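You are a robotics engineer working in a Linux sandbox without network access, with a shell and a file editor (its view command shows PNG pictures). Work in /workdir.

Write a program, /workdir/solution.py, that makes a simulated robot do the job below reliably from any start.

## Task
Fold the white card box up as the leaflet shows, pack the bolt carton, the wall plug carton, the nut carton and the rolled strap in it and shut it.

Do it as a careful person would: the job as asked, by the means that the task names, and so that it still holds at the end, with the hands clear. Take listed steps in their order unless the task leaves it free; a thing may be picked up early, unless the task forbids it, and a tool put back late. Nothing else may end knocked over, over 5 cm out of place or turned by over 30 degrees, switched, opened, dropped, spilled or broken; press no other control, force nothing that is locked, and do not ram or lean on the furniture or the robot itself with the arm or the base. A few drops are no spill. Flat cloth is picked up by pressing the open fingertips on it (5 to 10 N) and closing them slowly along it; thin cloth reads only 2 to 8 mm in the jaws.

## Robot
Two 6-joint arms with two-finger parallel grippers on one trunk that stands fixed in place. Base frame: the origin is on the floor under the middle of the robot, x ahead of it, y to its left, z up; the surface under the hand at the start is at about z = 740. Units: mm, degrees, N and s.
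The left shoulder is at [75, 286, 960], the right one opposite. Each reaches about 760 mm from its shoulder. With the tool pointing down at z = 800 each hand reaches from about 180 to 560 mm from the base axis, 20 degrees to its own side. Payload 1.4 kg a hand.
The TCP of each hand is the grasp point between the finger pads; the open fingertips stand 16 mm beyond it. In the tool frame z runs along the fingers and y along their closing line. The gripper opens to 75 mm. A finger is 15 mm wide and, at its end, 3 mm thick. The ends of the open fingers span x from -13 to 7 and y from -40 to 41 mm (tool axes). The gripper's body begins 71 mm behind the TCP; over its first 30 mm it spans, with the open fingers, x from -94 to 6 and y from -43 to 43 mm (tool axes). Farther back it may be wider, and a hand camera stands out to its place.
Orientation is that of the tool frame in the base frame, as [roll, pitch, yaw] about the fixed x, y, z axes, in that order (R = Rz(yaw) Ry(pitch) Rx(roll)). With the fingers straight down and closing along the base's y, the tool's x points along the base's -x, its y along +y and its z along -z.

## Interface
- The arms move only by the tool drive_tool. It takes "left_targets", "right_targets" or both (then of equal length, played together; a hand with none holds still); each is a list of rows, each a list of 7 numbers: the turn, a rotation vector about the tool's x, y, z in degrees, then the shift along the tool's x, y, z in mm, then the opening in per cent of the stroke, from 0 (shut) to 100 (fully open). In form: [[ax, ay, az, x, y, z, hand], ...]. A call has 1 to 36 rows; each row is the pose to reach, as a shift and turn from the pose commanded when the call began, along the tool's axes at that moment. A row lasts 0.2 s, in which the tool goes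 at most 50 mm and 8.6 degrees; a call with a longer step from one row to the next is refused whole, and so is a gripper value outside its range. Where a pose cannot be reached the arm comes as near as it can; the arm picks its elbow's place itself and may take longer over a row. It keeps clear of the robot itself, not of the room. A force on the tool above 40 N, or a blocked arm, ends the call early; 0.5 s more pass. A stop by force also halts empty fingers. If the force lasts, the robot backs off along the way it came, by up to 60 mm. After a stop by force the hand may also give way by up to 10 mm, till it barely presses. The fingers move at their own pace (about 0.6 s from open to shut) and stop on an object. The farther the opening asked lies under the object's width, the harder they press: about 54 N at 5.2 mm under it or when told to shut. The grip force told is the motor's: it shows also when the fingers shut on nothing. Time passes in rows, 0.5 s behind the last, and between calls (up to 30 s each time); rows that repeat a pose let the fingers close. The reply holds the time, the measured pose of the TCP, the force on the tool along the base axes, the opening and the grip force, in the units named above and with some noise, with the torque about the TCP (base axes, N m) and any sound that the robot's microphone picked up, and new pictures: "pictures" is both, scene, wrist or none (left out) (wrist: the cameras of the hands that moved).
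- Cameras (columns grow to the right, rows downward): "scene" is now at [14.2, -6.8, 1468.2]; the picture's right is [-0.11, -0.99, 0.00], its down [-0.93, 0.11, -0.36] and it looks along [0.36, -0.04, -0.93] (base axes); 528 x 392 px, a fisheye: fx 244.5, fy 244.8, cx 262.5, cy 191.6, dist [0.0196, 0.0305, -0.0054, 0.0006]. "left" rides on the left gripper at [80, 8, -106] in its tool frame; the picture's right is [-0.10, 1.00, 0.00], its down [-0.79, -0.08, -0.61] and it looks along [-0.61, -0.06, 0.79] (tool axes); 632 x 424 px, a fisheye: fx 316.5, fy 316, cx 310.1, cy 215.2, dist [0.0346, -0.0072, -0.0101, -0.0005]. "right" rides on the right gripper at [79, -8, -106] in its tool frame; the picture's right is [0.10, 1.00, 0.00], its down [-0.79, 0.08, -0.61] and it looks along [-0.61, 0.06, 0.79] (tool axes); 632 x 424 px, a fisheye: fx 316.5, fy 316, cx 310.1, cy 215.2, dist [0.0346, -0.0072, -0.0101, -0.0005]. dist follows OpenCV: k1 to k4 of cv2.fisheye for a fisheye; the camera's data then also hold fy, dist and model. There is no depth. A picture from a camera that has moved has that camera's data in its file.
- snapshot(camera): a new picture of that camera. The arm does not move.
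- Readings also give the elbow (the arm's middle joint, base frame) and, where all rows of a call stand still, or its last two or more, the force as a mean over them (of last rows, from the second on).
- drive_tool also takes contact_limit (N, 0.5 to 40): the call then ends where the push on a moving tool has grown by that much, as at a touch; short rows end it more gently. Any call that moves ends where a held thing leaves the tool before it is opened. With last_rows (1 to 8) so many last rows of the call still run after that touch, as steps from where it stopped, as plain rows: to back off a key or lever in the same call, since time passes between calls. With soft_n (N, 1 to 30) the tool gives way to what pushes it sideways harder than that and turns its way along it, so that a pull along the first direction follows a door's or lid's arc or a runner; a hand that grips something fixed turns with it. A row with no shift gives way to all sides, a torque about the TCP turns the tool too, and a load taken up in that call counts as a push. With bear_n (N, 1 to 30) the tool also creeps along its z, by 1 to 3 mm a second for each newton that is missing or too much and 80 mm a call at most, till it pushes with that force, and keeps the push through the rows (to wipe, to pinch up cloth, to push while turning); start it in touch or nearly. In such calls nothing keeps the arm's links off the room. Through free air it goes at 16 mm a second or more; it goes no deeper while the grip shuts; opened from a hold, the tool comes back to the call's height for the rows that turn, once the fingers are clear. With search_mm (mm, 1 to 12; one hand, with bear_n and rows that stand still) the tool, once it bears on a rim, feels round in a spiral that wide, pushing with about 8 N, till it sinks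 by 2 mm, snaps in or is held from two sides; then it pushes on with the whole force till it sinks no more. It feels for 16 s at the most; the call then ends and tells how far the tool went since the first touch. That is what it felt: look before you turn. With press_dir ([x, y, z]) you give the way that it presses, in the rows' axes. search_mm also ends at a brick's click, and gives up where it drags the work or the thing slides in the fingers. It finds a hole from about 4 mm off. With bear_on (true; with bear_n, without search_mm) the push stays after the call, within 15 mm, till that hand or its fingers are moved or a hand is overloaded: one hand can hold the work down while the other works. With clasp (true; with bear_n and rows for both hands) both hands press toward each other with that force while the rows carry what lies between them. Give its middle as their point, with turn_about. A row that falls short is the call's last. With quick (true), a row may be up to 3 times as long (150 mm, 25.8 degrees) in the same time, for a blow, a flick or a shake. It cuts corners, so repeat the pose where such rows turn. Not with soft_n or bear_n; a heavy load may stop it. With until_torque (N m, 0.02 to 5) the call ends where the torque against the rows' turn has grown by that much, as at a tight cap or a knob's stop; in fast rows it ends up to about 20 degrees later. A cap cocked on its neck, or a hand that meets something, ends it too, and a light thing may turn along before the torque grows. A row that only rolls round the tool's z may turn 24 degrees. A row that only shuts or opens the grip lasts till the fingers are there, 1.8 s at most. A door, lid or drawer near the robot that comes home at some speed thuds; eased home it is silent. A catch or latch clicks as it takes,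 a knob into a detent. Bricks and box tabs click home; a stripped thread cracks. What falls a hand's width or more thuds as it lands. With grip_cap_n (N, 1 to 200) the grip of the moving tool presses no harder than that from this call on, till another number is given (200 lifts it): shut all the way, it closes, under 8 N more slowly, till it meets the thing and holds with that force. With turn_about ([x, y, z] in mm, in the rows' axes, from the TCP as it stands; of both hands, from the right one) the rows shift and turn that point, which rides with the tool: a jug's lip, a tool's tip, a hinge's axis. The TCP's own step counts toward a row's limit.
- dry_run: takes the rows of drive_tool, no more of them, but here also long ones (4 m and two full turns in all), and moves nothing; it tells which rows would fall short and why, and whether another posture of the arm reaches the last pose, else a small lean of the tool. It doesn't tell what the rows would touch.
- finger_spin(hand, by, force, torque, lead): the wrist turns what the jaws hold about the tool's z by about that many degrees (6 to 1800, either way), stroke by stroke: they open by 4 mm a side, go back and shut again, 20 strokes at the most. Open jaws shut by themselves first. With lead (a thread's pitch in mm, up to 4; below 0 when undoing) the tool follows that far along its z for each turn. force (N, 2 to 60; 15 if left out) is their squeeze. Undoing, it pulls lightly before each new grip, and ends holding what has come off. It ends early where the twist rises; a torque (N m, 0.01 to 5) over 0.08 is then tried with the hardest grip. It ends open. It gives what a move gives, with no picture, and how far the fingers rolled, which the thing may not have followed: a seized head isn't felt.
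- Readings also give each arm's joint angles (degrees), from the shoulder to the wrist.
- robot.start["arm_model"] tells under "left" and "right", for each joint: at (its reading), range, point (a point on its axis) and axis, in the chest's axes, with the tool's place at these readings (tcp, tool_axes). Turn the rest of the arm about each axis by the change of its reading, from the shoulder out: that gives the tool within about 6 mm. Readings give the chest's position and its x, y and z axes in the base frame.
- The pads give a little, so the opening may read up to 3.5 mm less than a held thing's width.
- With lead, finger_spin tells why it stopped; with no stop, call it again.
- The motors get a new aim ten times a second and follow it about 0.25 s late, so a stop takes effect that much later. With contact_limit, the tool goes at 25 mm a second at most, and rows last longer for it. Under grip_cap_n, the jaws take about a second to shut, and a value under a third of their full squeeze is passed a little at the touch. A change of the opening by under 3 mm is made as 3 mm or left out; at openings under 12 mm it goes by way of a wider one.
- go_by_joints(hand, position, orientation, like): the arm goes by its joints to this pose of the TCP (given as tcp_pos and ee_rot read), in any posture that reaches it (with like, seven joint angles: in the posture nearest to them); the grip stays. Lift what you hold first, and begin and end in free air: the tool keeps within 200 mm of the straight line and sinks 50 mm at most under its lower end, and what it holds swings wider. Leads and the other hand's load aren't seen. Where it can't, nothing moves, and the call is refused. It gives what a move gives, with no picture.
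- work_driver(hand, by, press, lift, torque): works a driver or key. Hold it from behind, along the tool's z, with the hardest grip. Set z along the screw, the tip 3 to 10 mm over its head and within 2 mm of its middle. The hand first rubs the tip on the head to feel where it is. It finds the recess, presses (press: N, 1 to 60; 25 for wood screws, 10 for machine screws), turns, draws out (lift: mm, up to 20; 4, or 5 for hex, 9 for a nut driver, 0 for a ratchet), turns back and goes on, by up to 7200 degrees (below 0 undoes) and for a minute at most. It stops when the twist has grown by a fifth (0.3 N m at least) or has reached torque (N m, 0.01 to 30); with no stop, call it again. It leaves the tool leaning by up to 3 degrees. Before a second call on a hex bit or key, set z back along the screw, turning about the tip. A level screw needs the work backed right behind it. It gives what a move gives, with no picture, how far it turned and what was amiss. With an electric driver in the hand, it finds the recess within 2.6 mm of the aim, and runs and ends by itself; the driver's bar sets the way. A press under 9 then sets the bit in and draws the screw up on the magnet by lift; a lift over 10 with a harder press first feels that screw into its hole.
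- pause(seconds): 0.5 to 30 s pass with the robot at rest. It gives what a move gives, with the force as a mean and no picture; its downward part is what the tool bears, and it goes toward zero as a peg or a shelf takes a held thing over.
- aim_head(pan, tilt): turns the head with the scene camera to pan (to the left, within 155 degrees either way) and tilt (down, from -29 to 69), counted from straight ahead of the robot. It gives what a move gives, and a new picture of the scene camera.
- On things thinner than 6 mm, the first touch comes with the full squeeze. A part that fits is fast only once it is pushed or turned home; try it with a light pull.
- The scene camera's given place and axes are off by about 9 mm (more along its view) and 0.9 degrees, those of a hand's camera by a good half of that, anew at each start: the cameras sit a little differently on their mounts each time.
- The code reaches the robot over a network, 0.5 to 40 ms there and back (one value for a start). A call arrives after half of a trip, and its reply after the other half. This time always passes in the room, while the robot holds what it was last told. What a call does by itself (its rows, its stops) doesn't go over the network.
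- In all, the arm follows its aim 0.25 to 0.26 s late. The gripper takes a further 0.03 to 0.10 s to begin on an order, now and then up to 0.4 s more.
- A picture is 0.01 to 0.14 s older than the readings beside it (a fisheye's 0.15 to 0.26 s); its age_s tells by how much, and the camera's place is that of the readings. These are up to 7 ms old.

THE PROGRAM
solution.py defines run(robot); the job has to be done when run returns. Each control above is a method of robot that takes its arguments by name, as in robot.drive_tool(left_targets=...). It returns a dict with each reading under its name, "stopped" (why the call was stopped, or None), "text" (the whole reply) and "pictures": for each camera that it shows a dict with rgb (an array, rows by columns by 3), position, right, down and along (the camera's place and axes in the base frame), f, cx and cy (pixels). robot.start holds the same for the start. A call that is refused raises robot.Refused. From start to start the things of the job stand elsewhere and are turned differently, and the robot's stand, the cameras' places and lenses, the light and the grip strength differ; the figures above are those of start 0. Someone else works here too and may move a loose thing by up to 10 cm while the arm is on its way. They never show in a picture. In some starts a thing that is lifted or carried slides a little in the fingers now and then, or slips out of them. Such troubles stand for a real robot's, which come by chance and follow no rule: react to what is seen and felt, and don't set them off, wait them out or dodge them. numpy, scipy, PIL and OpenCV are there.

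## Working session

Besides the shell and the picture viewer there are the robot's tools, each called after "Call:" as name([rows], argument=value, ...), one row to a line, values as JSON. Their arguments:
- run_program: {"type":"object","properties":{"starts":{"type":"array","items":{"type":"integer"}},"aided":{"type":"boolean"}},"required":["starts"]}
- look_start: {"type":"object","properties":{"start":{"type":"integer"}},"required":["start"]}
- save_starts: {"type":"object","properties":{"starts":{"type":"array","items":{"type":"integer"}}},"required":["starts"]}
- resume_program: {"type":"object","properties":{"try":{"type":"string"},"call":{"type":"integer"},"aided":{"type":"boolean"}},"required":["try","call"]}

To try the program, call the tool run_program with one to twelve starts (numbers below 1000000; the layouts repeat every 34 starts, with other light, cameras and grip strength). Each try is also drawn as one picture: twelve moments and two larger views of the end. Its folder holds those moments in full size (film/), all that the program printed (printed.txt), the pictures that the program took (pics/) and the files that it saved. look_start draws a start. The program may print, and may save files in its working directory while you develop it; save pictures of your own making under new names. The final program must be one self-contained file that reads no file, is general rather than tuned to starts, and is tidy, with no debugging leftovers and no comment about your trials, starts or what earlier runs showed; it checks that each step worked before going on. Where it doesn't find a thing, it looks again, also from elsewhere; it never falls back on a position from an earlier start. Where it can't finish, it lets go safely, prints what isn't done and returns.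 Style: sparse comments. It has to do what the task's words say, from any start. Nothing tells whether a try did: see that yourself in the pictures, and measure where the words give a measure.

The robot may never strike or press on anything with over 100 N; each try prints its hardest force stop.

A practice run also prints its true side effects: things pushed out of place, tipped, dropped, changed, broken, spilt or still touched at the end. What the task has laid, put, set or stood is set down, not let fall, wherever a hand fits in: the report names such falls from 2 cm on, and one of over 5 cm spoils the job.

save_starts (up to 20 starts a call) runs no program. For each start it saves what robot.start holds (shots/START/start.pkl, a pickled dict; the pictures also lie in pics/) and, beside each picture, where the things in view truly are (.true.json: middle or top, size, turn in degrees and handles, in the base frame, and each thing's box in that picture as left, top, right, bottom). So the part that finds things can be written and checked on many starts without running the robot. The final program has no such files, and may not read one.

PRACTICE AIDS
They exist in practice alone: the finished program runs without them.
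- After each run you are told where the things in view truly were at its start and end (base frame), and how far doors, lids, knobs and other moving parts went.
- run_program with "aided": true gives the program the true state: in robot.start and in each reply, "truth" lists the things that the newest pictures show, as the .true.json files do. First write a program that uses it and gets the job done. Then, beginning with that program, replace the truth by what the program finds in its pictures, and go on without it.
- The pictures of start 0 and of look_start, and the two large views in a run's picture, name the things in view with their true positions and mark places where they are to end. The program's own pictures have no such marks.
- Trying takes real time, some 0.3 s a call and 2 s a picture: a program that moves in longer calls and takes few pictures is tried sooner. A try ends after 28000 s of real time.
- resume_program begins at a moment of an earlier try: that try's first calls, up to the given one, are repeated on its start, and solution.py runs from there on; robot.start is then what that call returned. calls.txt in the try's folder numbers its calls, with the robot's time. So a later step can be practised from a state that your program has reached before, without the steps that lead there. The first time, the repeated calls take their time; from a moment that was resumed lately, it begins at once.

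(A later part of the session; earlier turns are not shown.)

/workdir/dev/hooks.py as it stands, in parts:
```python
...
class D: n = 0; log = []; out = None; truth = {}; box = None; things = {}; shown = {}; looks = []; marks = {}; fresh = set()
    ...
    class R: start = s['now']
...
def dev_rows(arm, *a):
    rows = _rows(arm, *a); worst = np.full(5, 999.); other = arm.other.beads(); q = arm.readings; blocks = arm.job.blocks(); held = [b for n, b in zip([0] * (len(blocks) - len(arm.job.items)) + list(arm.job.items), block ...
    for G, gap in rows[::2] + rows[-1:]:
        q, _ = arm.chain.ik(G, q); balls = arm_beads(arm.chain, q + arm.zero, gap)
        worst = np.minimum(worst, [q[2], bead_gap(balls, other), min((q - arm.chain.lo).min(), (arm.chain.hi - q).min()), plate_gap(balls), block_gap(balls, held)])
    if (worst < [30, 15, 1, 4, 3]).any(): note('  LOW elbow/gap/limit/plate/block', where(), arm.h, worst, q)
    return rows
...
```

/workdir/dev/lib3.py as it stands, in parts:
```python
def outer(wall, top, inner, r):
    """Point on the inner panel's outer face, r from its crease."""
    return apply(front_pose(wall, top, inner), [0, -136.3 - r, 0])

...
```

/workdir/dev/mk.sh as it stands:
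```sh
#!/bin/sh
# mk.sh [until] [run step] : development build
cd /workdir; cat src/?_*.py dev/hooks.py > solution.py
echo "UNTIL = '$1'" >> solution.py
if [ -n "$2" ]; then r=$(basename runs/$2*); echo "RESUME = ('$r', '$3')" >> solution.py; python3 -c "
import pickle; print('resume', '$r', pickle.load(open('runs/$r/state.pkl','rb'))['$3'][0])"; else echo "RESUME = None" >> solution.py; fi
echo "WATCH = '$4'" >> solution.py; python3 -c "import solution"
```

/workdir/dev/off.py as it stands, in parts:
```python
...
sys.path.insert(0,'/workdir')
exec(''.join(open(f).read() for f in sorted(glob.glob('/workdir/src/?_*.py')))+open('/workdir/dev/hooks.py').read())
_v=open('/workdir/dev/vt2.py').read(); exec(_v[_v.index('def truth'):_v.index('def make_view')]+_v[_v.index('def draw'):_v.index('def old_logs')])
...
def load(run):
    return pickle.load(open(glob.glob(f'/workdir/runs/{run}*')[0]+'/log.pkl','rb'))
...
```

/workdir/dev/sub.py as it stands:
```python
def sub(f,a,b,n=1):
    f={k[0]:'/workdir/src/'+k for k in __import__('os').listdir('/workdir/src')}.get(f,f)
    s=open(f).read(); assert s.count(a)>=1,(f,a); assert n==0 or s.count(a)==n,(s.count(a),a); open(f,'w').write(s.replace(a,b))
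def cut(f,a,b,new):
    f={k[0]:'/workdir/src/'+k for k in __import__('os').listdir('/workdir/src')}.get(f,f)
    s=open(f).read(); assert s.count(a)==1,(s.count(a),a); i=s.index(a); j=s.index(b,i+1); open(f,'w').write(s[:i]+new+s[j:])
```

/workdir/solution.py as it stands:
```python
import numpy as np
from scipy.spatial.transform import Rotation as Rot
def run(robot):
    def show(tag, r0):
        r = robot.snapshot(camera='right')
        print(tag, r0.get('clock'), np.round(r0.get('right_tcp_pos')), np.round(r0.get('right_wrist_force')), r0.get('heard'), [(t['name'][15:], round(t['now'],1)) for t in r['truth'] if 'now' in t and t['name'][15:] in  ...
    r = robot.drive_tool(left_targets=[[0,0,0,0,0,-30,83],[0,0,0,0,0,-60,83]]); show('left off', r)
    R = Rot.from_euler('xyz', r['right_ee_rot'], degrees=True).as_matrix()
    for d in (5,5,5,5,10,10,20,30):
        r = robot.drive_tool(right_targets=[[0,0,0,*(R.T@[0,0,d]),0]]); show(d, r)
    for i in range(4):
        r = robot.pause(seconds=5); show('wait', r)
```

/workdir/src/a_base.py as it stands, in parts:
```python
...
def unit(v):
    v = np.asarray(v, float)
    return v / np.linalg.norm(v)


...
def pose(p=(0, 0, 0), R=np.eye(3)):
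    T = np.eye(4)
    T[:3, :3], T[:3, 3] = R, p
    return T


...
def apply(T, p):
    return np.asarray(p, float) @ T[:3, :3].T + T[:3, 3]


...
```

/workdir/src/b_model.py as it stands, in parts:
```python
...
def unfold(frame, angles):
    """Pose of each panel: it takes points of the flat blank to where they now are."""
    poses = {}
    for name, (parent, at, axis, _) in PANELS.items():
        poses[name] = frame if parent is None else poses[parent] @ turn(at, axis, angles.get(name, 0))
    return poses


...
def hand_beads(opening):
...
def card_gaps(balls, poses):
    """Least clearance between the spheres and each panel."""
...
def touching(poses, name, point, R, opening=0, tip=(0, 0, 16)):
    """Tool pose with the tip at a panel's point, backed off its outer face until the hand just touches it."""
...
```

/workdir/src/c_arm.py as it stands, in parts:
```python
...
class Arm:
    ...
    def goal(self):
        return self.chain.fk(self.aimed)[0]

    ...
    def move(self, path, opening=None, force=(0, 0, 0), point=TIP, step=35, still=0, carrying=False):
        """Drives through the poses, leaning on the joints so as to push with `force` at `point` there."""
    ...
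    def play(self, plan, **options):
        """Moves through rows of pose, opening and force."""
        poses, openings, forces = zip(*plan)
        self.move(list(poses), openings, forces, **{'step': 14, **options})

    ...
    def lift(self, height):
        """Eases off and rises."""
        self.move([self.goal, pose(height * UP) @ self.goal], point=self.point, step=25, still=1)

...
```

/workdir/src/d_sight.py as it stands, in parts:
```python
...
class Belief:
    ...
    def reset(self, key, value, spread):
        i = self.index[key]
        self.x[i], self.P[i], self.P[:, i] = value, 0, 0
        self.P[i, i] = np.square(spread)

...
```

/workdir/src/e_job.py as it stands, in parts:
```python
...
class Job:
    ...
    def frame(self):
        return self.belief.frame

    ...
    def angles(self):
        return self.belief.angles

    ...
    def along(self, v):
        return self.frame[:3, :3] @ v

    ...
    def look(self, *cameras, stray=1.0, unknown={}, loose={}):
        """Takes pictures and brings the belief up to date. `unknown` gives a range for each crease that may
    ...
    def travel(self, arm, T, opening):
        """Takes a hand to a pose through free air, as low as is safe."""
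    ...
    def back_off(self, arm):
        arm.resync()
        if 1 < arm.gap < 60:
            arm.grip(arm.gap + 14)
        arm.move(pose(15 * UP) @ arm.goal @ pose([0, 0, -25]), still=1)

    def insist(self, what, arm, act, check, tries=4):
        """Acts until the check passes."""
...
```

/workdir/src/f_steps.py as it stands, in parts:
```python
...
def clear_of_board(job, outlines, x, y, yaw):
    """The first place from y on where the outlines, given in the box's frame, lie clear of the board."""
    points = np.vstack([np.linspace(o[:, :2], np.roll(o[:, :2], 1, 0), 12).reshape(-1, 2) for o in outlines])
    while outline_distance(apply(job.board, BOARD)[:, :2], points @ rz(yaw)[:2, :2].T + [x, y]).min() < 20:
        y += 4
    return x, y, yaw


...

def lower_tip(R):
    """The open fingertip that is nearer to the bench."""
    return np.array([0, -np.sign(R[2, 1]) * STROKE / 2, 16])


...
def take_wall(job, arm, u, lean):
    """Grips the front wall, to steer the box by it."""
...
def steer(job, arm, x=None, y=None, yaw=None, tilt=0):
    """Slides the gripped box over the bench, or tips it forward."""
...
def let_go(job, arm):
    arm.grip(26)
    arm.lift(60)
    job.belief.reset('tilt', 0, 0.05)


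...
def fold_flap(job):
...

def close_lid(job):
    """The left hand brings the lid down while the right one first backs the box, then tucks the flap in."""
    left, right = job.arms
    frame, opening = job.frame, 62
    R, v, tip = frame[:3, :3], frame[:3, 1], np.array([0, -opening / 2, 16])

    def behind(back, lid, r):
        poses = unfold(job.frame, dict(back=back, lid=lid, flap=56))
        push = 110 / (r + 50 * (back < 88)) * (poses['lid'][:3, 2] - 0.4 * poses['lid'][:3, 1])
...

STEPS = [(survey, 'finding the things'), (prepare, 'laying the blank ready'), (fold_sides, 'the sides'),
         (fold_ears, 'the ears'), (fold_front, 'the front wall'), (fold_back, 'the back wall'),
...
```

Call:
resume_program(try="058_start0", call=357, aided=true)

```text
start 0: the program ran to its end; ended at 782 s after 26 calls; force stops 0; side effects: none; picture: runs/061_start0/film.png
truly, at the start (base frame, mm): white card box middle [452.0, 74.0, 741.0], turned -4.0 degrees; bolt carton middle [624.0, -226.0, 763.0], turned -79.0 degrees; white card box inside top [453.0, 76.0, 743.0], turned -4.0 degrees; wall plug carton middle [557.0, -260.0, 763.0], turned -79.0 degrees; nut carton middle [476.0, -225.0, 763.0], turned -79.0 degrees; rolled strap middle [431.0, -311.0, 763.0], turned -79.0 degrees; white card box left side middle [325.0, 84.0, 741.0], turned to 0.0 degrees (shut 90.0, open 0.0); white card box left front ear middle [318.0, -19.0, 741.0], turned to -0.0 degrees (shut 90.0, open 0.0); white card box left back ear middle [332.0, 186.0, 741.0], turned to 0.0 degrees (shut 90.0, open 0.0); wax tin middle [420.0, -415.0, 761.0], turned -90.0 degrees; white card box inner wall middle [441.0, -88.0, 741.0], turned to -0.0 degrees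 (shut 90.0, open 0.0); fittings board middle [522.0, -247.0, 746.0], turned -79.0 degrees; white card box wall top middle [443.0, -58.0, 741.0], turned to -0.0 degrees (shut 90.0, open 0.0); white card box front wall middle [445.0, -29.0, 741.0], turned to -0.0 degrees (shut 90.0, open 0.0); wax pad middle [380.0, -488.0, 750.0], turned -90.0 degrees; white card box back wall middle [460.0, 178.0, 741.0], turned to -0.0 degrees (shut 90.0, open 0.0)
truly, at the end (base frame, mm): white card box middle [409.0, 141.0, 741.0], turned 16.0 degrees; white card box back wall middle [388.0, 215.0, 768.0], turned to 88.8 degrees (shut 90.0, open 0.0); white card box wall top middle [429.0, 70.0, 795.0], turned to 87.0 degrees (shut 90.0, open 0.0); white card box left back ear middle [319.0, 191.0, 768.0], turned to 89.7 degrees (shut 90.0, open 0.0); white card box lid middle [407.0, 147.0, 791.0], turned to 93.8 degrees (shut 90.0, open 0.0); white card box inner wall middle [428.0, 74.0, 769.0], turned to 92.2 degrees (shut 90.0, open 0.0); white card box front wall middle [430.0, 67.0, 768.0], turned to 89.5 degrees (shut 90.0, open 0.0); white card box lid flap middle [427.0, 78.0, 766.0], turned to 86.1 degrees (shut 90.0, open 0.0); white card box left front ear middle [360.0, 50.0, 768.0], turned to 89.6 degrees (shut 90.0, open 0.0); white card box left lid wing middle [314.0, 118.0, 771.0], turned to 88.0 degrees (shut 90.0, open 0.0); white card box left side middle [311.0, 113.0, 768.0], turned to 89.6 degrees (shut 90.0, open 0.0); white card box right side middle [507.0, 169.0, 768.0], turned to 89.6 degrees (shut 90.0, open 0.0); fittings box leaflet middle [728.0, 136.0, 883.0], turned -92.0 degrees; fittings board middle [522.0, -247.0, 746.0], turned -79.0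 degrees
truly, parts that move: white card box left side turns from 90 (shut) to 0 (open) degrees: 0 at the start, 0 to 89.6 on the way, 89.6 at the end; white card box left front ear turns from 90 (shut) to 0 (open) degrees: -0 at the start, -0 to 89.6 on the way, 89.6 at the end; white card box left back ear turns from 90 (shut) to 0 (open) degrees: 0 at the start, 0 to 89.8 on the way, 89.7 at the end; white card box inner wall turns from 90 (shut) to 0 (open) degrees: -0 at the start, -0 to 92.2 on the way, 92.2 at the end; white card box wall top turns from 90 (shut) to 0 (open) degrees: -0 at the start, -0 to 87 on the way, 87 at the end; white card box front wall turns from 90 (shut) to 0 (open) degrees: -0 at the start, -0 to 89.5 on the way, 89.5 at the end; white card box back wall turns from 90 (shut) to 0 (open) degrees: -0 at the start, -0 to 88.9 on the way, 88.8 at the end; white card box lid flap turns from 90 (shut) to 0 (open) degrees: 86.2 at the start, 86.1 to 86.2 on the way, 86.1 at the end
left off 753.8 [410.  84. 805.] [-1.  0.  4.] None [('lid flap', 86.2), ('lid', 93.8), ('back wall', 88.9)]
5 754.5 [411.  84. 806.] [-0.  1.  2.] None [('lid flap', 86.2), ('lid', 93.8), ('back wall', 88.9)]
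5 755.3 [410.  82. 808.] [ 1.  2. -1.] None [('lid flap', 86.1), ('lid', 93.8), ('back wall', 88.8)]
5 756.1 [409.  81. 811.] [ 0.  0. -2.] None [('lid flap', 86.1), ('back wall', 88.8), ('lid', 93.8)]
5 756.8 [409.  81. 816.] [-0.  0. -2.] None [('lid flap', 86.1), ('back wall', 88.8), ('lid', 93.8)]
10 757.6 [410.  82. 827.] [ 0.  1. -2.] None [('lid flap', 86.1), ('back wall', 88.8), ('lid', 93.8)]
10 758.3 [410.  82. 836.] [ 0. -0. -2.] None [('back wall', 88.8), ('lid flap', 86.1), ('lid', 93.8)]
20 759.0 [410.  84. 856.] [ 1.  0. -0.] None [('back wall', 88.8), ('lid', 93.8), ('lid flap', 86.1)]
30 759.8 [411.  82. 887.] [-0.  1. -0.] None [('back wall', 88.8), ('lid', 93.8), ('lid flap', 86.1)]
wait 765.3 [408.  80. 886.] [-0.  0. -1.] None [('back wall', 88.8), ('lid', 93.8), ('lid flap', 86.1)]
wait 770.8 [408.  81. 887.] [ 1.  0. -0.] None [('back wall', 88.8), ('lid', 93.8), ('lid flap', 86.1)]
wait 776.4 [409.  81. 888.] [ 0.  0. -1.] None [('back wall', 88.8), ('lid', 93.8), ('lid flap', 86.1)]
wait 781.9 [409.  81. 888.] [ 1.  0. -1.] None [('back wall', 88.8), ('lid', 93.8), ('lid flap', 86.1)]
```

```bash
cd /workdir && python3 -c "
import pickle
for r,ns in (('058',range(353,361)),('059',(366,369,372,375,378,381))):
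    L,K=pickle.load(open(f'runs/{r}_start0/log.pkl','rb'))
    for l in L:
        if l['n'] in ns and 'right_tcp_pos' in l['now']: print(r,l['n'],l['now']['clock'],l['now']['right_tcp_pos'],l['now']['left_tcp_pos'],l['now'].get('heard'))
"; ls runs/058_start0/film; sed -n 355,360p runs/061_start0/calls.txt
```

```text
058 353 740.2 [418.5, 44.2, 881.1] [383.8, 207.5, 801.9] None
058 354 743.0 [410.7, 69.8, 817.4] [384.0, 208.5, 799.9] None
058 355 743.9 [411.1, 69.2, 815.8] [383.8, 206.9, 796.3] None
058 356 745.7 [426.8, 38.4, 823.5] [384.0, 206.4, 794.4] None
058 357 749.7 [413.6, 75.9, 798.4] [385.3, 206.3, 792.7] None
058 358 751.0 [413.5, 76.1, 798.4] [377.1, 253.3, 836.6] None
058 359 752.8 [417.2, 87.7, 908.1] [376.8, 253.6, 837.8] None
059 366 746.2 [411.9, 68.0, 818.7] [383.6, 206.2, 799.4] None
059 369 747.1 [412.3, 68.1, 818.7] [383.2, 206.0, 794.6] None
059 372 748.9 [429.6, 37.2, 825.4] [383.4, 206.2, 793.0] None
059 375 752.9 [412.1, 82.2, 805.9] [384.0, 207.7, 788.4] None
059 378 754.1 [412.1, 82.3, 805.9] [381.0, 252.4, 835.7] None
059 381 755.9 [417.3, 86.7, 909.2] [376.2, 251.2, 837.7] None
00_299s.png
01_356s.png
02_423s.png
03_461s.png
04_521s.png
05_567s.png
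06_584s.png
07_589s.png
08_655s.png
09_739s.png
10_787s.png
11_837s.png
355 743.9 s drive_tool
356 745.7 s drive_tool
357 752.8 s drive_tool
358 753.8 s drive_tool
359 753.8 s snapshot
360 754.5 s drive_tool
```

```bash
cd /workdir && cat dev/sub.py; cat > /tmp/t.py <<'E'
exec(open('/workdir/dev/off.py').read())
for g in (26,30,34):
  for lid,flap,r in ((60,57,28),(60,73,28),(60,85,28),(60,98,28),(63,112,27),(70,112,26),(76,113,25),(81,113,24)):
    poses=unfold(np.eye(4),dict(back=90,lid=lid,flap=flap,wall=90,top=88,inner=92))
    tip=np.array([0,-g/2,16]); R=aim(46,60,150)
    if (R@tip)[2]>(R@(tip*[1,-1,1]))[2]: tip=tip*[1,-1,1]
    T=touching(poses,'flap',[0,273+r,0],R,g,tip); h=hand_beads(g); gaps=card_gaps(np.c_[apply(T,h[:,:3]),h[:,3]],poses)
    print(g,lid,flap,tip,apply(T,tip),apply(T,tip*[1,-1,1]),{k:round(gaps[k],1) for k in ('lid','top','inner')})
E
python3 /tmp/t.py
```

```text
def sub(f,a,b,n=1):
    f={k[0]:'/workdir/src/'+k for k in __import__('os').listdir('/workdir/src')}.get(f,f)
    s=open(f).read(); assert s.count(a)>=1,(f,a); assert n==0 or s.count(a)==n,(s.count(a),a); open(f,'w').write(s.replace(a,b))
def cut(f,a,b,new):
    f={k[0]:'/workdir/src/'+k for k in __import__('os').listdir('/workdir/src')}.get(f,f)
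    s=open(f).read(); assert s.count(a)==1,(s.count(a),a); i=s.index(a); j=s.index(b,i+1); open(f,'w').write(s[:i]+new+s[j:])
26 60 57 [  0. -13.  16.] [  0.  -73.8 116.6] [  9.  -58.1 135.3] {'lid': np.float64(12.0), 'top': np.float64(58.8), 'inner': np.float64(60.2)}
26 60 73 [  0. -13.  16.] [  0.  -70.1 109.7] [  9.  -54.5 128.4] {'lid': np.float64(4.7), 'top': np.float64(51.9), 'inner': np.float64(53.4)}
26 60 85 [  0. -13.  16.] [  0.  -68.1 106.7] [  9.  -52.5 125.4] {'lid': np.float64(1.5), 'top': np.float64(48.9), 'inner': np.float64(50.4)}
26 60 98 [  0. -13.  16.] [  0.  -69.  104.9] [  9.  -53.3 123.6] {'lid': np.float64(1.3), 'top': np.float64(47.0), 'inner': np.float64(48.5)}
26 63 112 [  0. -13.  16.] [  0.  -72.6  94.6] [  9.  -56.9 113.3] {'lid': np.float64(2.1), 'top': np.float64(36.8), 'inner': np.float64(38.2)}
26 70 112 [  0. -13.  16.] [  0. -79.  77.] [  9.  -63.4  95.7] {'lid': np.float64(3.0), 'top': np.float64(19.5), 'inner': np.float64(21.8)}
26 76 113 [  0. -13.  16.] [  0.  -82.5  60.9] [  9.  -66.8  79.6] {'lid': np.float64(3.0), 'top': np.float64(5.7), 'inner': np.float64(10.7)}
26 81 113 [  0. -13.  16.] [  0.  -84.1  47.6] [  9.  -68.5  66.3] {'lid': np.float64(2.6), 'top': np.float64(7.2), 'inner': np.float64(10.6)}
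30 60 57 [  0. -15.  16.] [  0.  -73.8 116.6] [ 10.4 -55.7 138.1] {'lid': np.float64(13.0), 'top': np.float64(58.8), 'inner': np.float64(60.2)}
30 60 73 [  0. -15.  16.] [  0.  -70.1 109.7] [ 10.4 -52.1 131.3] {'lid': np.float64(5.3), 'top': np.float64(51.9), 'inner': np.float64(53.4)}
30 60 85 [  0. -15.  16.] [  0.  -66.2 105.4] [ 10.4 -48.2 127. ] {'lid': np.float64(0.2), 'top': np.float64(47.5), 'inner': np.float64(49.0)}
30 60 98 [  0. -15.  16.] [  0.  -67.8 104.4] [ 10.4 -49.8 126. ] {'lid': np.float64(-0.5), 'top': np.float64(46.6), 'inner': np.float64(48.1)}
30 63 112 [  0. -15.  16.] [  0.  -74.7  94.7] [ 10.4 -56.7 116.3] {'lid': np.float64(1.0), 'top': np.float64(37.0), 'inner': np.float64(38.5)}
30 70 112 [  0. -15.  16.] [  0.  -81.5  76.9] [ 10.4 -63.5  98.5] {'lid': np.float64(1.2), 'top': np.float64(19.8), 'inner': np.float64(22.6)}
30 76 113 [  0. -15.  16.] [  0.  -85.3  60.5] [ 10.4 -67.2  82. ] {'lid': np.float64(2.2), 'top': np.float64(7.7), 'inner': np.float64(13.0)}
30 81 113 [  0. -15.  16.] [  0.  -87.1  46.9] [ 10.4 -69.   68.5] {'lid': np.float64(2.8), 'top': np.float64(10.1), 'inner': np.float64(13.6)}
34 60 57 [  0. -17.  16.] [  0.  -73.8 116.6] [ 11.8 -53.3 141. ] {'lid': np.float64(14.8), 'top': np.float64(58.8), 'inner': np.float64(60.2)}
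34 60 73 [  0. -17.  16.] [  0.  -70.1 109.7] [ 11.8 -49.7 134.2] {'lid': np.float64(7.5), 'top': np.float64(51.9), 'inner': np.float64(53.4)}
34 60 85 [  0. -17.  16.] [  0.  -66.2 105.4] [ 11.8 -45.8 129.8] {'lid': np.float64(3.1), 'top': np.float64(47.5), 'inner': np.float64(49.0)}
34 60 98 [  0. -17.  16.] [  0.  -61.1 101.7] [ 11.8 -40.6 126.2] {'lid': np.float64(1.3), 'top': np.float64(44.1), 'inner': np.float64(45.5)}
34 63 112 [  0. -17.  16.] [  0.  -73.7  94.7] [ 11.8 -53.3 119.1] {'lid': np.float64(-0.9), 'top': np.float64(36.9), 'inner': np.float64(38.4)}
34 70 112 [  0. -17.  16.] [  0.  -84.   76.8] [ 11.8 -63.5 101.3] {'lid': np.float64(1.3), 'top': np.float64(20.3), 'inner': np.float64(23.6)}
34 76 113 [  0. -17.  16.] [  0.  -88.1  60. ] [ 11.8 -67.6  84.5] {'lid': np.float64(0.9), 'top': np.float64(10.1), 'inner': np.float64(15.5)}
34 81 113 [  0. -17.  16.] [  0.  -90.   46.2] [ 11.8 -69.5  70.6] {'lid': np.float64(1.5), 'top': np.float64(13.0), 'inner': np.float64(16.5)}
```

```bash
cd /workdir && cat > /tmp/e.py <<'E'
exec(open('/workdir/dev/sub.py').read())
sub('f','''def lower_tip(R):
    """The open fingertip that is nearer to the bench."""
    return np.array([0, -np.sign(R[2, 1]) * STROKE / 2, 16])''','''def lower_tip(R, opening=STROKE):
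    """The open fingertip that is nearer to the bench."""
    return np.array([0, -np.sign(R[2, 1]) * opening / 2, 16])''')
cut('f','def close_lid(job):','STEPS = [','''def on_lid(job, back, lid, r):
    """Pose, opening and force with which one finger bears on the lid while the other backs the wall."""
    poses, R = unfold(job.frame, dict(back=back, lid=lid)), job.frame[:3, :3] @ aim(52, -90, 180)
    push = 110 / (r + 50 * (back < 88)) * (poses['lid'][:3, 2] - 0.4 * poses['lid'][:3, 1])
    return touching(poses, 'lid', [0, 129.9 + r, 0], R, 62, [0, -31, 16]), 62, push


def lower_lid(job, arm, backer):
    """Brings the lid most of the way down, while the other hand keeps the box from sliding."""
    v, tip = job.along(ALONG), np.array([0, -31, 16])
    stop = job.at([0, -79, 36], aim(56, 60, 150))
    job.travel(backer, pose(-20 * v) @ stop, 0)
    backer.move(stop, force=1.5 * v, step=10, still=1)
    back, lid = job.angles['back'], job.angles['lid']
    low = max(58, lid + 3)
    plan = [on_lid(job, *state) for state in np.r_[np.linspace((back, lid, 70), (90, min(lid + 10, low), 52), 14),
                                                   np.linspace((90, min(lid + 13, low), 51), (90, low, 43), 8)]]
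    job.travel(arm, pose(30 * v) @ plan[0][0], plan[0][1])
    arm.play(plan[:7], point=tip)
    backer.move(stop, force=3.5 * v)
    arm.play(plan[7:], point=tip, still=2)
    backer.move([stop, pose(-45 * v) @ stop], step=15)


def tuck_flap(job, arm, holder, attempt, opening=31):
    """One finger bends the flap in, the other then takes the lid down until the flap is behind the front wall."""
    R = aim(46, 84, 174)
    tip = lower_tip(R, opening)

    def at(lid, flap, push, down=0):
        p = apply(unfold(np.eye(4), dict(back=90, lid=lid, flap=flap))['flap'], [0, 301, 0])
        return job.at(p, R, tip), opening, job.along(push * unit([0, 76.6, 55] - p) - down * UP)
    if attempt:
        holder.move(on_lid(job, 90, 58, 43)[0], force=on_lid(job, 90, 58, 43)[2], point=holder.point, step=8)
    job.travel(arm, pose(job.along([0, -45, 10])) @ at(60, 57, 0)[0], opening)
    job.belief.reset('back', 89, 2)
    job.belief.reset('lid', 59, 5)
    job.look(arm.h, 'scene', stray=3, loose={'flap': 3 + 5 * attempt})
    lid, flap, push = job.angles['lid'], job.angles['flap'], 7 + attempt
    plan = [at(lid, flap, 0), at(lid, flap + 6, 3), at(lid, flap + 16, 5), at(lid, 85, push), at(lid, 98, push),
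            at(max(lid, 63), 112, push), at(max(lid, 68), 112, push, 1), at(74, 112, push, 2), at(80, 112, push, 3)]
    arm.move(plan[0][0] @ pose([0, 0, -20]))
    arm.play(plan, point=tip, still=2)
    holder.move(pose(-13 * UP) @ holder.goal, force=holder.push - 2 * UP, point=holder.point, still=1)
    arm.move([arm.goal, arm.goal @ pose([0, 0, -45])], point=tip, step=10, still=2)


def press_lid(job, arm, holder):
    path = [touching(unfold(job.frame, dict(back=90, lid=lid)), 'lid', [0, 240, 0], job.frame[:3, :3] @ aim(36, 70, 160))
            for lid in (56, 72, 83, 89, 89)]
    arm.move(pose((path[0][2, 3] - arm.goal[2, 3]) * UP) @ arm.goal, 0)
    arm.move(path, force=np.outer([0, 0, 2, 4, 5], -UP), step=14, still=3)
    holder.move([holder.goal, holder.goal @ pose([0, 0, -60])], point=holder.point)
    arm.lift(90)


def shut(job):
    left, right = job.arms

    def tucked():
        job.belief.reset('back', 87, 2)
        job.look('right', 'scene', stray=2, unknown=[{'lid': (80, 80), 'flap': (92, 92)}, {'lid': (60, 75), 'flap': (50, 65)}])
        return job.angles['flap'] > 80 and job.angles['back'] + job.angles['lid'] > 158

    def close(attempt):
        take_wall(job, right, -45, 36)
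        if job.angles['flap'] < 45:
            fold_flap(job)
        steer(job, right, *clear_of_board(job, [PANELS['floor'][3]], max(410, job.edge + 65), 170, 4))
        let_go(job, right)
        job.look('right', 'scene', stray=3, loose={'back': 3, 'lid': 3, 'flap': 3})
        lower_lid(job, left, right)
        job.insist('the flap is not tucked in', right, lambda n: tuck_flap(job, right, left, n), tucked)
        press_lid(job, right, left)

    def is_shut():
        if left.busy:
            job.back_off(left)
        job.look('right', 'scene', stray=3, unknown=[{'back': (89, 89), 'lid': (77, 92), 'flap': (87, 87)},
                                                     {'back': (32, 60), 'lid': (24, 50), 'flap': (20, 65)}])
        return job.angles['back'] + job.angles['lid'] > 174
    job.insist('the lid is not shut', right, close, is_shut, 3)


''')
E
python3 /tmp/e.py; sh dev/mk.sh "" 058 shut tuck_flap:right; cat dev/fake.py; python3 dev/fake.py 0 16 10
```

```text
resume 058_start0 333
"""Kinematic stand-in for the robot: fake.py layouts... ; checks reach and clearances offline."""
import sys,pickle,os,inspect,numpy as np
sys.path.insert(0,'/workdir')
import solution as S
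from scipy.spatial.transform import Rotation as Rot
LY=pickle.load(open('/workdir/dev/layouts.pkl','rb'))
class Fake:
    class Refused(Exception): pass
    def __init__(s,n=0):
        s.start=pickle.load(open(f'/workdir/shots/{n}/start.pkl','rb')); s.r=dict(s.start); s.r['text']=''; s.r['pictures']={}; s.r['stopped']=None
        s.ch={h:S.Chain(s.start,h) for h in S.HANDS}; s.q={h:s.ch[h].at for h in S.HANDS}; s.cmd={h:S.read_pose(s.r,h) for h in S.HANDS}
    def drive_tool(s,**k):
        for h in S.HANDS:
            rows=k.get(h+'_targets')
            if not rows: continue
            assert len(rows)<=36,len(rows)
            A=s.cmd[h]
            for w in rows:
                T=A@S.pose(w[3:6],S.rot(w[:3])); s.q[h],e=s.ch[h].ik(T,s.q[h])
            s.cmd[h]=T; s.r=dict(s.r); g=w[6]*.75; at=S.where()
            s.r[h+'_opening']=9 if 2<g<7 else g+6 if 'carry' in at and round(g) in (30,34,42) else g
            s.r[h+'_tcp_pos']=T[:3,3]; s.r[h+'_ee_rot']=Rot.from_matrix(T[:3,:3]).as_euler('xyz',degrees=True); s.r[h+'_joint angles']=np.insert(s.q[h],2,0)
        return s.r
    def __getattr__(s,n): return lambda **k:s.r
def after(name,effect):
    f=getattr(S,name)
    def dev_g(job,*a,**k):
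        r=f(job,*a,**k); effect(job,*a); return r
    setattr(S,name,dev_g)
def put(job,**k):
    for n,v in k.items(): job.belief[n.replace('_',' ')]=v
after('lift_side',lambda j,a,s,*_: put(j,**{'near_side' if s<0 else 'far_side':24}))
after('bend_side',lambda j,a,s,*_: put(j,**{'near_side' if s<0 else 'far_side':84}))
after('fold_ear',lambda j,a,s,t,side,ear: put(j,**{ear:88}))
after('lift_front',lambda j,*_: put(j,wall=15)); after('crease_top',lambda j,*_: put(j,top=55,wall=13))
after('press_tabs',lambda j,*_: setattr(j,'clicks',j.clicks+2))
after('fold_wing',lambda j,a,s,w,*_: put(j,**{w:85})); after('bend_flap',lambda j,*_: put(j,back=32,lid=25,flap=56)); after('close_lid',lambda j,*_: put(j,lid=90,flap=88))
S.Job.look=lambda *a,**k:None; S.Job.view=lambda *a:None; S.Belief.fit_fingers=lambda *a:None; S.Job.spot=lambda *a:True
after('roll_front',lambda j,*_: put(j,top=72,inner=106)); S.take_stock=lambda job:None
def survey(job):
    t=LY[N]; b=t['white card box']; job.belief['box']=[*b['centre'][:2],b['yaw']]
    for a in job.arms: job.park(a)
    job.edge=t['edge'] or 210; job.board=S.pose([*t['fittings board']['centre'][:2],752],S.rz(t['fittings board']['yaw']))
    for k in S.ITEMS: job.items[k]=S.pose([*t[k]['centre'][:2],752],S.rz(t[k]['yaw']))
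S.STEPS[0]=(survey,''); S.RESUME=None; S.UNTIL=''; S.save=lambda:None
if __name__=='__main__':
    for N in map(int,sys.argv[1:]):
        os.makedirs(f'/tmp/fk/{N}',exist_ok=True); os.chdir(f'/tmp/fk/{N}'); print('layout',N,LY[N]['edge'],end=': ')
        S.run(Fake(N)); W={}
        for l in open('notes.txt'):
            if 'LOW' in l:
                k=tuple(l.split()[3:5]); v=np.array(l.split('[')[2].split(']')[0].split(),float); W[k]=np.minimum(W.get(k,v),v)
            elif 'FAILED' in l: print(l[:200],end='')
        for k,v in W.items(): print('  ',*k,*[f'{n}={x:.0f}' for n,x,m in zip('elbow gap limit plate block'.split(),v,[30,15,1,4,3]) if x<m],flush=True)Traceback (most recent call last):
  File "/workdir/dev/fake.py", line 37, in <module>
    after('fold_wing',lambda j,a,s,w,*_: put(j,**{w:85})); after('bend_flap',lambda j,*_: put(j,back=32,lid=25,flap=56)); after('close_lid',lambda j,*_: put(j,lid=90,flap=88))
                                                                                                                          ~~~~~^^^^^^^^^^^^^^^^^^^^^^^^^^^^^^^^^^^^^^^^^^^^^^^^
  File "/workdir/dev/fake.py", line 26, in after
    f=getattr(S,name)
AttributeError: module 'solution' has no attribute 'close_lid'. Did you mean: 'lower_lid'?
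```

```bash
cd /workdir && sed -i "s/after('close_lid',lambda j,\*_: put(j,lid=90,flap=88))/after('tuck_flap',lambda j,*_: put(j,lid=80,flap=92)); after('press_lid',lambda j,*_: put(j,lid=92,flap=88))/" dev/fake.py; sh dev/mk.sh; python3 dev/fake.py 0 16 10 3 | cut -c1-200;  sh dev/mk.sh "" 058 shut tuck_flap:right
```

```text
layout 0 310.0: all steps done
   pull<carry<pack right block=-2
   grip<let_go<close right block=-1
   lift<let_go<close right block=2
layout 16 360.0: all steps done
   pull<carry<pack right block=-3
   grip<let_go<close right block=-2
   lift<let_go<close right block=-0
layout 10 210.0: all steps done
   travel<approach<catch left block=-9
   catch<lift_side<fold_sides left block=-11
   lift_side<fold_sides left block=-8
   bend_side<fold_sides left block=-7
   hold<fold_ears right block=-12
   roll_front<roll<fold_front right plate=3
   travel<rolled<fold_front right plate=4
   grip<let_go<close right block=-2
   lift<let_go<close right block=-0
layout 3 260.0: all steps done
   hold<fold_ears right block=-12
   pull<carry<pack right block=-4
   grip<let_go<close right block=-2
   lift<let_go<close right block=-0
resume 058_start0 333
```

Call:
resume_program(try="058_start0", call=333, aided=true)

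```text
start 0: the program ran to its end; ended at 777 s after 38 calls; force stops 0; side effects: none; picture: runs/062_start0/film.png
truly, at the start (base frame, mm): white card box middle [452.0, 74.0, 741.0], turned -4.0 degrees; bolt carton middle [624.0, -226.0, 763.0], turned -79.0 degrees; white card box inside top [453.0, 76.0, 743.0], turned -4.0 degrees; wall plug carton middle [557.0, -260.0, 763.0], turned -79.0 degrees; nut carton middle [476.0, -225.0, 763.0], turned -79.0 degrees; rolled strap middle [431.0, -311.0, 763.0], turned -79.0 degrees; white card box left side middle [325.0, 84.0, 741.0], turned to 0.0 degrees (shut 90.0, open 0.0); white card box left front ear middle [318.0, -19.0, 741.0], turned to -0.0 degrees (shut 90.0, open 0.0); white card box left back ear middle [332.0, 186.0, 741.0], turned to 0.0 degrees (shut 90.0, open 0.0); wax tin middle [420.0, -415.0, 761.0], turned -90.0 degrees; white card box inner wall middle [441.0, -88.0, 741.0], turned to -0.0 degrees (shut 90.0, open 0.0); fittings board middle [522.0, -247.0, 746.0], turned -79.0 degrees; white card box wall top middle [443.0, -58.0, 741.0], turned to -0.0 degrees (shut 90.0, open 0.0); white card box front wall middle [445.0, -29.0, 741.0], turned to -0.0 degrees (shut 90.0, open 0.0); wax pad middle [380.0, -488.0, 750.0], turned -90.0 degrees; white card box back wall middle [460.0, 178.0, 741.0], turned to -0.0 degrees (shut 90.0, open 0.0)
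truly, at the end (base frame, mm): white card box middle [410.0, 165.0, 741.0], turned 5.0 degrees; wax pad middle [380.0, -488.0, 750.0], turned -90.0 degrees; wax tin lid middle [420.0, -560.0, 746.0], turned -90.0 degrees; wax tin middle [420.0, -415.0, 761.0], turned -90.0 degrees; white card box back wall middle [403.0, 243.0, 768.0], turned to 87.7 degrees (shut 90.0, open 0.0); white card box right back ear middle [475.0, 245.0, 768.0], turned to 89.5 degrees (shut 90.0, open 0.0); duster middle [620.0, -496.0, 762.0], its own corners [[696.0, -574.0, 741.0], [727.0, -462.0, 743.0], [573.0, -438.0, 741.0], [548.0, -629.0, 741.0]], 28% lying open; white card box lid middle [409.0, 172.0, 791.0], turned to 94.9 degrees (shut 90.0, open 0.0); white card box left side middle [308.0, 156.0, 768.0], turned to 89.7 degrees (shut 90.0, open 0.0); fittings board middle [522.0, -247.0, 746.0], turned -79.0 degrees; white card box right lid wing middle [507.0, 179.0, 771.0], turned to 88.1 degrees (shut 90.0, open 0.0); white card box right side middle [511.0, 175.0, 768.0], turned to 89.7 degrees (shut 90.0, open 0.0)
truly, parts that move: white card box left side turns from 90 (shut) to 0 (open) degrees: 0 at the start, 0 to 89.7 on the way, 89.7 at the end; white card box left front ear turns from 90 (shut) to 0 (open) degrees: -0 at the start, -0 to 89.6 on the way, 89.6 at the end; white card box left back ear turns from 90 (shut) to 0 (open) degrees: 0 at the start, 0 to 90 on the way, 89.5 at the end; white card box inner wall turns from 90 (shut) to 0 (open) degrees: -0 at the start, -0 to 92.4 on the way, 92 at the end; white card box wall top turns from 90 (shut) to 0 (open) degrees: -0 at the start, -0 to 88.1 on the way, 87.2 at the end; white card box front wall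 turns from 90 (shut) to 0 (open) degrees: -0 at the start, -0 to 90 on the way, 89.5 at the end; white card box back wall turns from 90 (shut) to 0 (open) degrees: -0 at the start, -0 to 90.5 on the way, 87.7 at the end; white card box right side turns from 90 (shut) to 0 (open) degrees: 89.1 at the start, 89.1 to 89.7 on the way, 89.7 at the end
all steps done
```

```bash
cd /workdir && cat runs/062*/notes.txt | cut -c1-220; python3 dev/lg.py 062 349 372 lr back,lid,flap | cut -c1-200| tail -30
```

```text
[333] == shut clock 703.4
[335] approach<take_wall<close r q 47 0.61 [358  86  37   0] err [-1.  3.  1.  0.] wall=90(90) top=82(88) inner=97(92) back=32(32) lid=23 flap=58 ns=89(89) nfe=87(90) nbe=90(88) nw=85(84) fs=89(89) ffe=87 fbe=88(88) fw=8
[338]   LOW elbow/gap/limit/plate/block grip<let_go<close right [ 88.8 216.3  60.4  37.7  -1.8] [ 57.8  47.2  88.8  23.1 117.6  50.4]
[339]   LOW elbow/gap/limit/plate/block lift<let_go<close right [ 84.4 199.3  55.1  40.2  -0.4] [ 57.8  39.9  84.4  32.9 118.1  50.4]
[342] close<shut rs q 61 0.62 [405 169   6   0] err [-3.8  1.4  0.8  0. ] top=82(87) inner=97(92) flap=63(57)
[353] tuck_flap<close<shut rs q 31 0.61 [406 173   5   0] err [-3.   4.7  0.5  0. ] top=83(87) inner=97(92) back=93(90) lid=56(59) flap=62(57)
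[363] tucked<close<shut rs q 23 0.52 [405 170   6   0] err [-5.4  5.5  1.   0. ] top=83(87) inner=97(92) back=90(87) lid=78(89)* flap=96(90)
[369] is_shut<shut rs q 43 0.97 [407 169   6   0] err [-3.4  3.7  0.6  0. ] top=83(87) inner=97(92) back=88(88) lid=92(95) flap=87(85)
[369] DONE
349 drive lower_lid<close<shut l: at[-3 61 52] err[-3 2 -2] F[-2 5 7] gap 62.4 r: at[-1 -79 34] err[-0 0 -2] F[-1 -3 2] gap 0.0
350 drive lower_lid<close<shut l: at[-3 61 52] err[-3 1 -2] F[-0 3 3] gap 62.4 r: at[0 -126 35] err[0 -2 -1] F[2 1 -1] gap 0.0
351 drive travel<tuck_flap<close l: at[-3 60 52] err[-3 0 -2] F[0 2 5] gap 62.4 r: at[2 -107 138] err[0 0 1] F[-1 -1 -1] gap 31.0
352 snaps view<tuck_flap<close right back=90 flap=57 lid=59
353 snaps view<tuck_flap<close scene back=90 flap=57 lid=59
354 drive tuck_flap<close<shut l: at[-4 57 52] err[-3 0 -2] F[0 3 4] gap 62.4 r: at[0 -71 148] err[0 0 0] F[-4 -1 -0] gap 31.0
355 snaps tuck_flap<close<shut right back=90 flap=57 lid=59
356 drive tuck_flap<close<shut l: at[-4 59 49] err[-2 2 -5] F[-0 2 2] gap 62.2 r: at[-4 -49 62] err[-4 -0 -1] F[-1 -4 4] gap 30.8
357 snaps tuck_flap<close<shut right flap=110 back=87 lid=84
358 drive tuck_flap<close<shut l: at[-4 59 37] err[-3 2 -4] F[2 6 6] gap 62.4 r: at[-4 -48 62] err[-4 1 -1] F[1 -4 4] gap 30.8
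359 snaps tuck_flap<close<shut right flap=110 back=87 lid=84
360 drive tuck_flap<close<shut l: at[-4 58 34] err[-3 2 -6] F[-2 0 2] gap 62.0 r: at[-3 -83 94] err[-0 -1 -1] F[3 2 -1] gap 30.4
361 snaps tuck_flap<close<shut right back=87 lid=89 flap=90
362 snaps view<tucked<close right back=87 lid=89 flap=90
363 snaps view<tucked<close scene back=87 lid=89 flap=90
364 drive press_lid<close<shut l: at[-2 61 34] err[-3 2 -6] F[-1 -1 2] gap 62.0 r: at[-0 -82 123] err[-0 -3 1] F[-1 1 -1] gap 0.0
365 drive press_lid<close<shut l: at[-2 61 35] err[-2 2 -6] F[-1 -1 1] gap 62.0 r: at[-5 -37 53] err[-5 -4 -6] F[-3 -2 4] gap 0.0
366 drive press_lid<close<shut l: at[8 106 77] err[7 -0 -1] F[0 1 -2] gap 62.0 r: at[-5 -37 53] err[-5 -4 -7] F[-3 -3 5] gap 0.0
367 drive lift<press_lid<close l: at[3 106 80] err[2 -0 2] F[2 1 -2] gap 62.0 r: at[0 -34 153] err[0 -1 3] F[-0 0 -2] gap 0.0
368 snaps view<is_shut<shut right back=88 lid=95 flap=85
369 snaps view<is_shut<shut scene back=88 lid=95 flap=85
```

```bash
cd /workdir && cat > /tmp/e.py <<'E'
exec(open('/workdir/dev/sub.py').read())
sub('f',"for lid in (56, 72, 83, 89, 89)]","for lid in (56, 72, 83, 88, 88)]")
sub('f',"force=np.outer([0, 0, 2, 4, 5], -UP), step=14, still=3)","force=np.outer([0, 0, 2, 2.5, 3], job.along([0, -0.5, -1])), step=14, still=3)")
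sub('f',"{'lid': (80, 80), 'flap': (92, 92)}","{'lid': (77, 88), 'flap': (91, 91)}")
sub('/workdir/dev/hooks.py',"('carry', 'pull', 'shut')","('carry', 'pull', 'shut', 'close')")
E
python3 /tmp/e.py; sh dev/mk.sh
```

```text
(no output)
```

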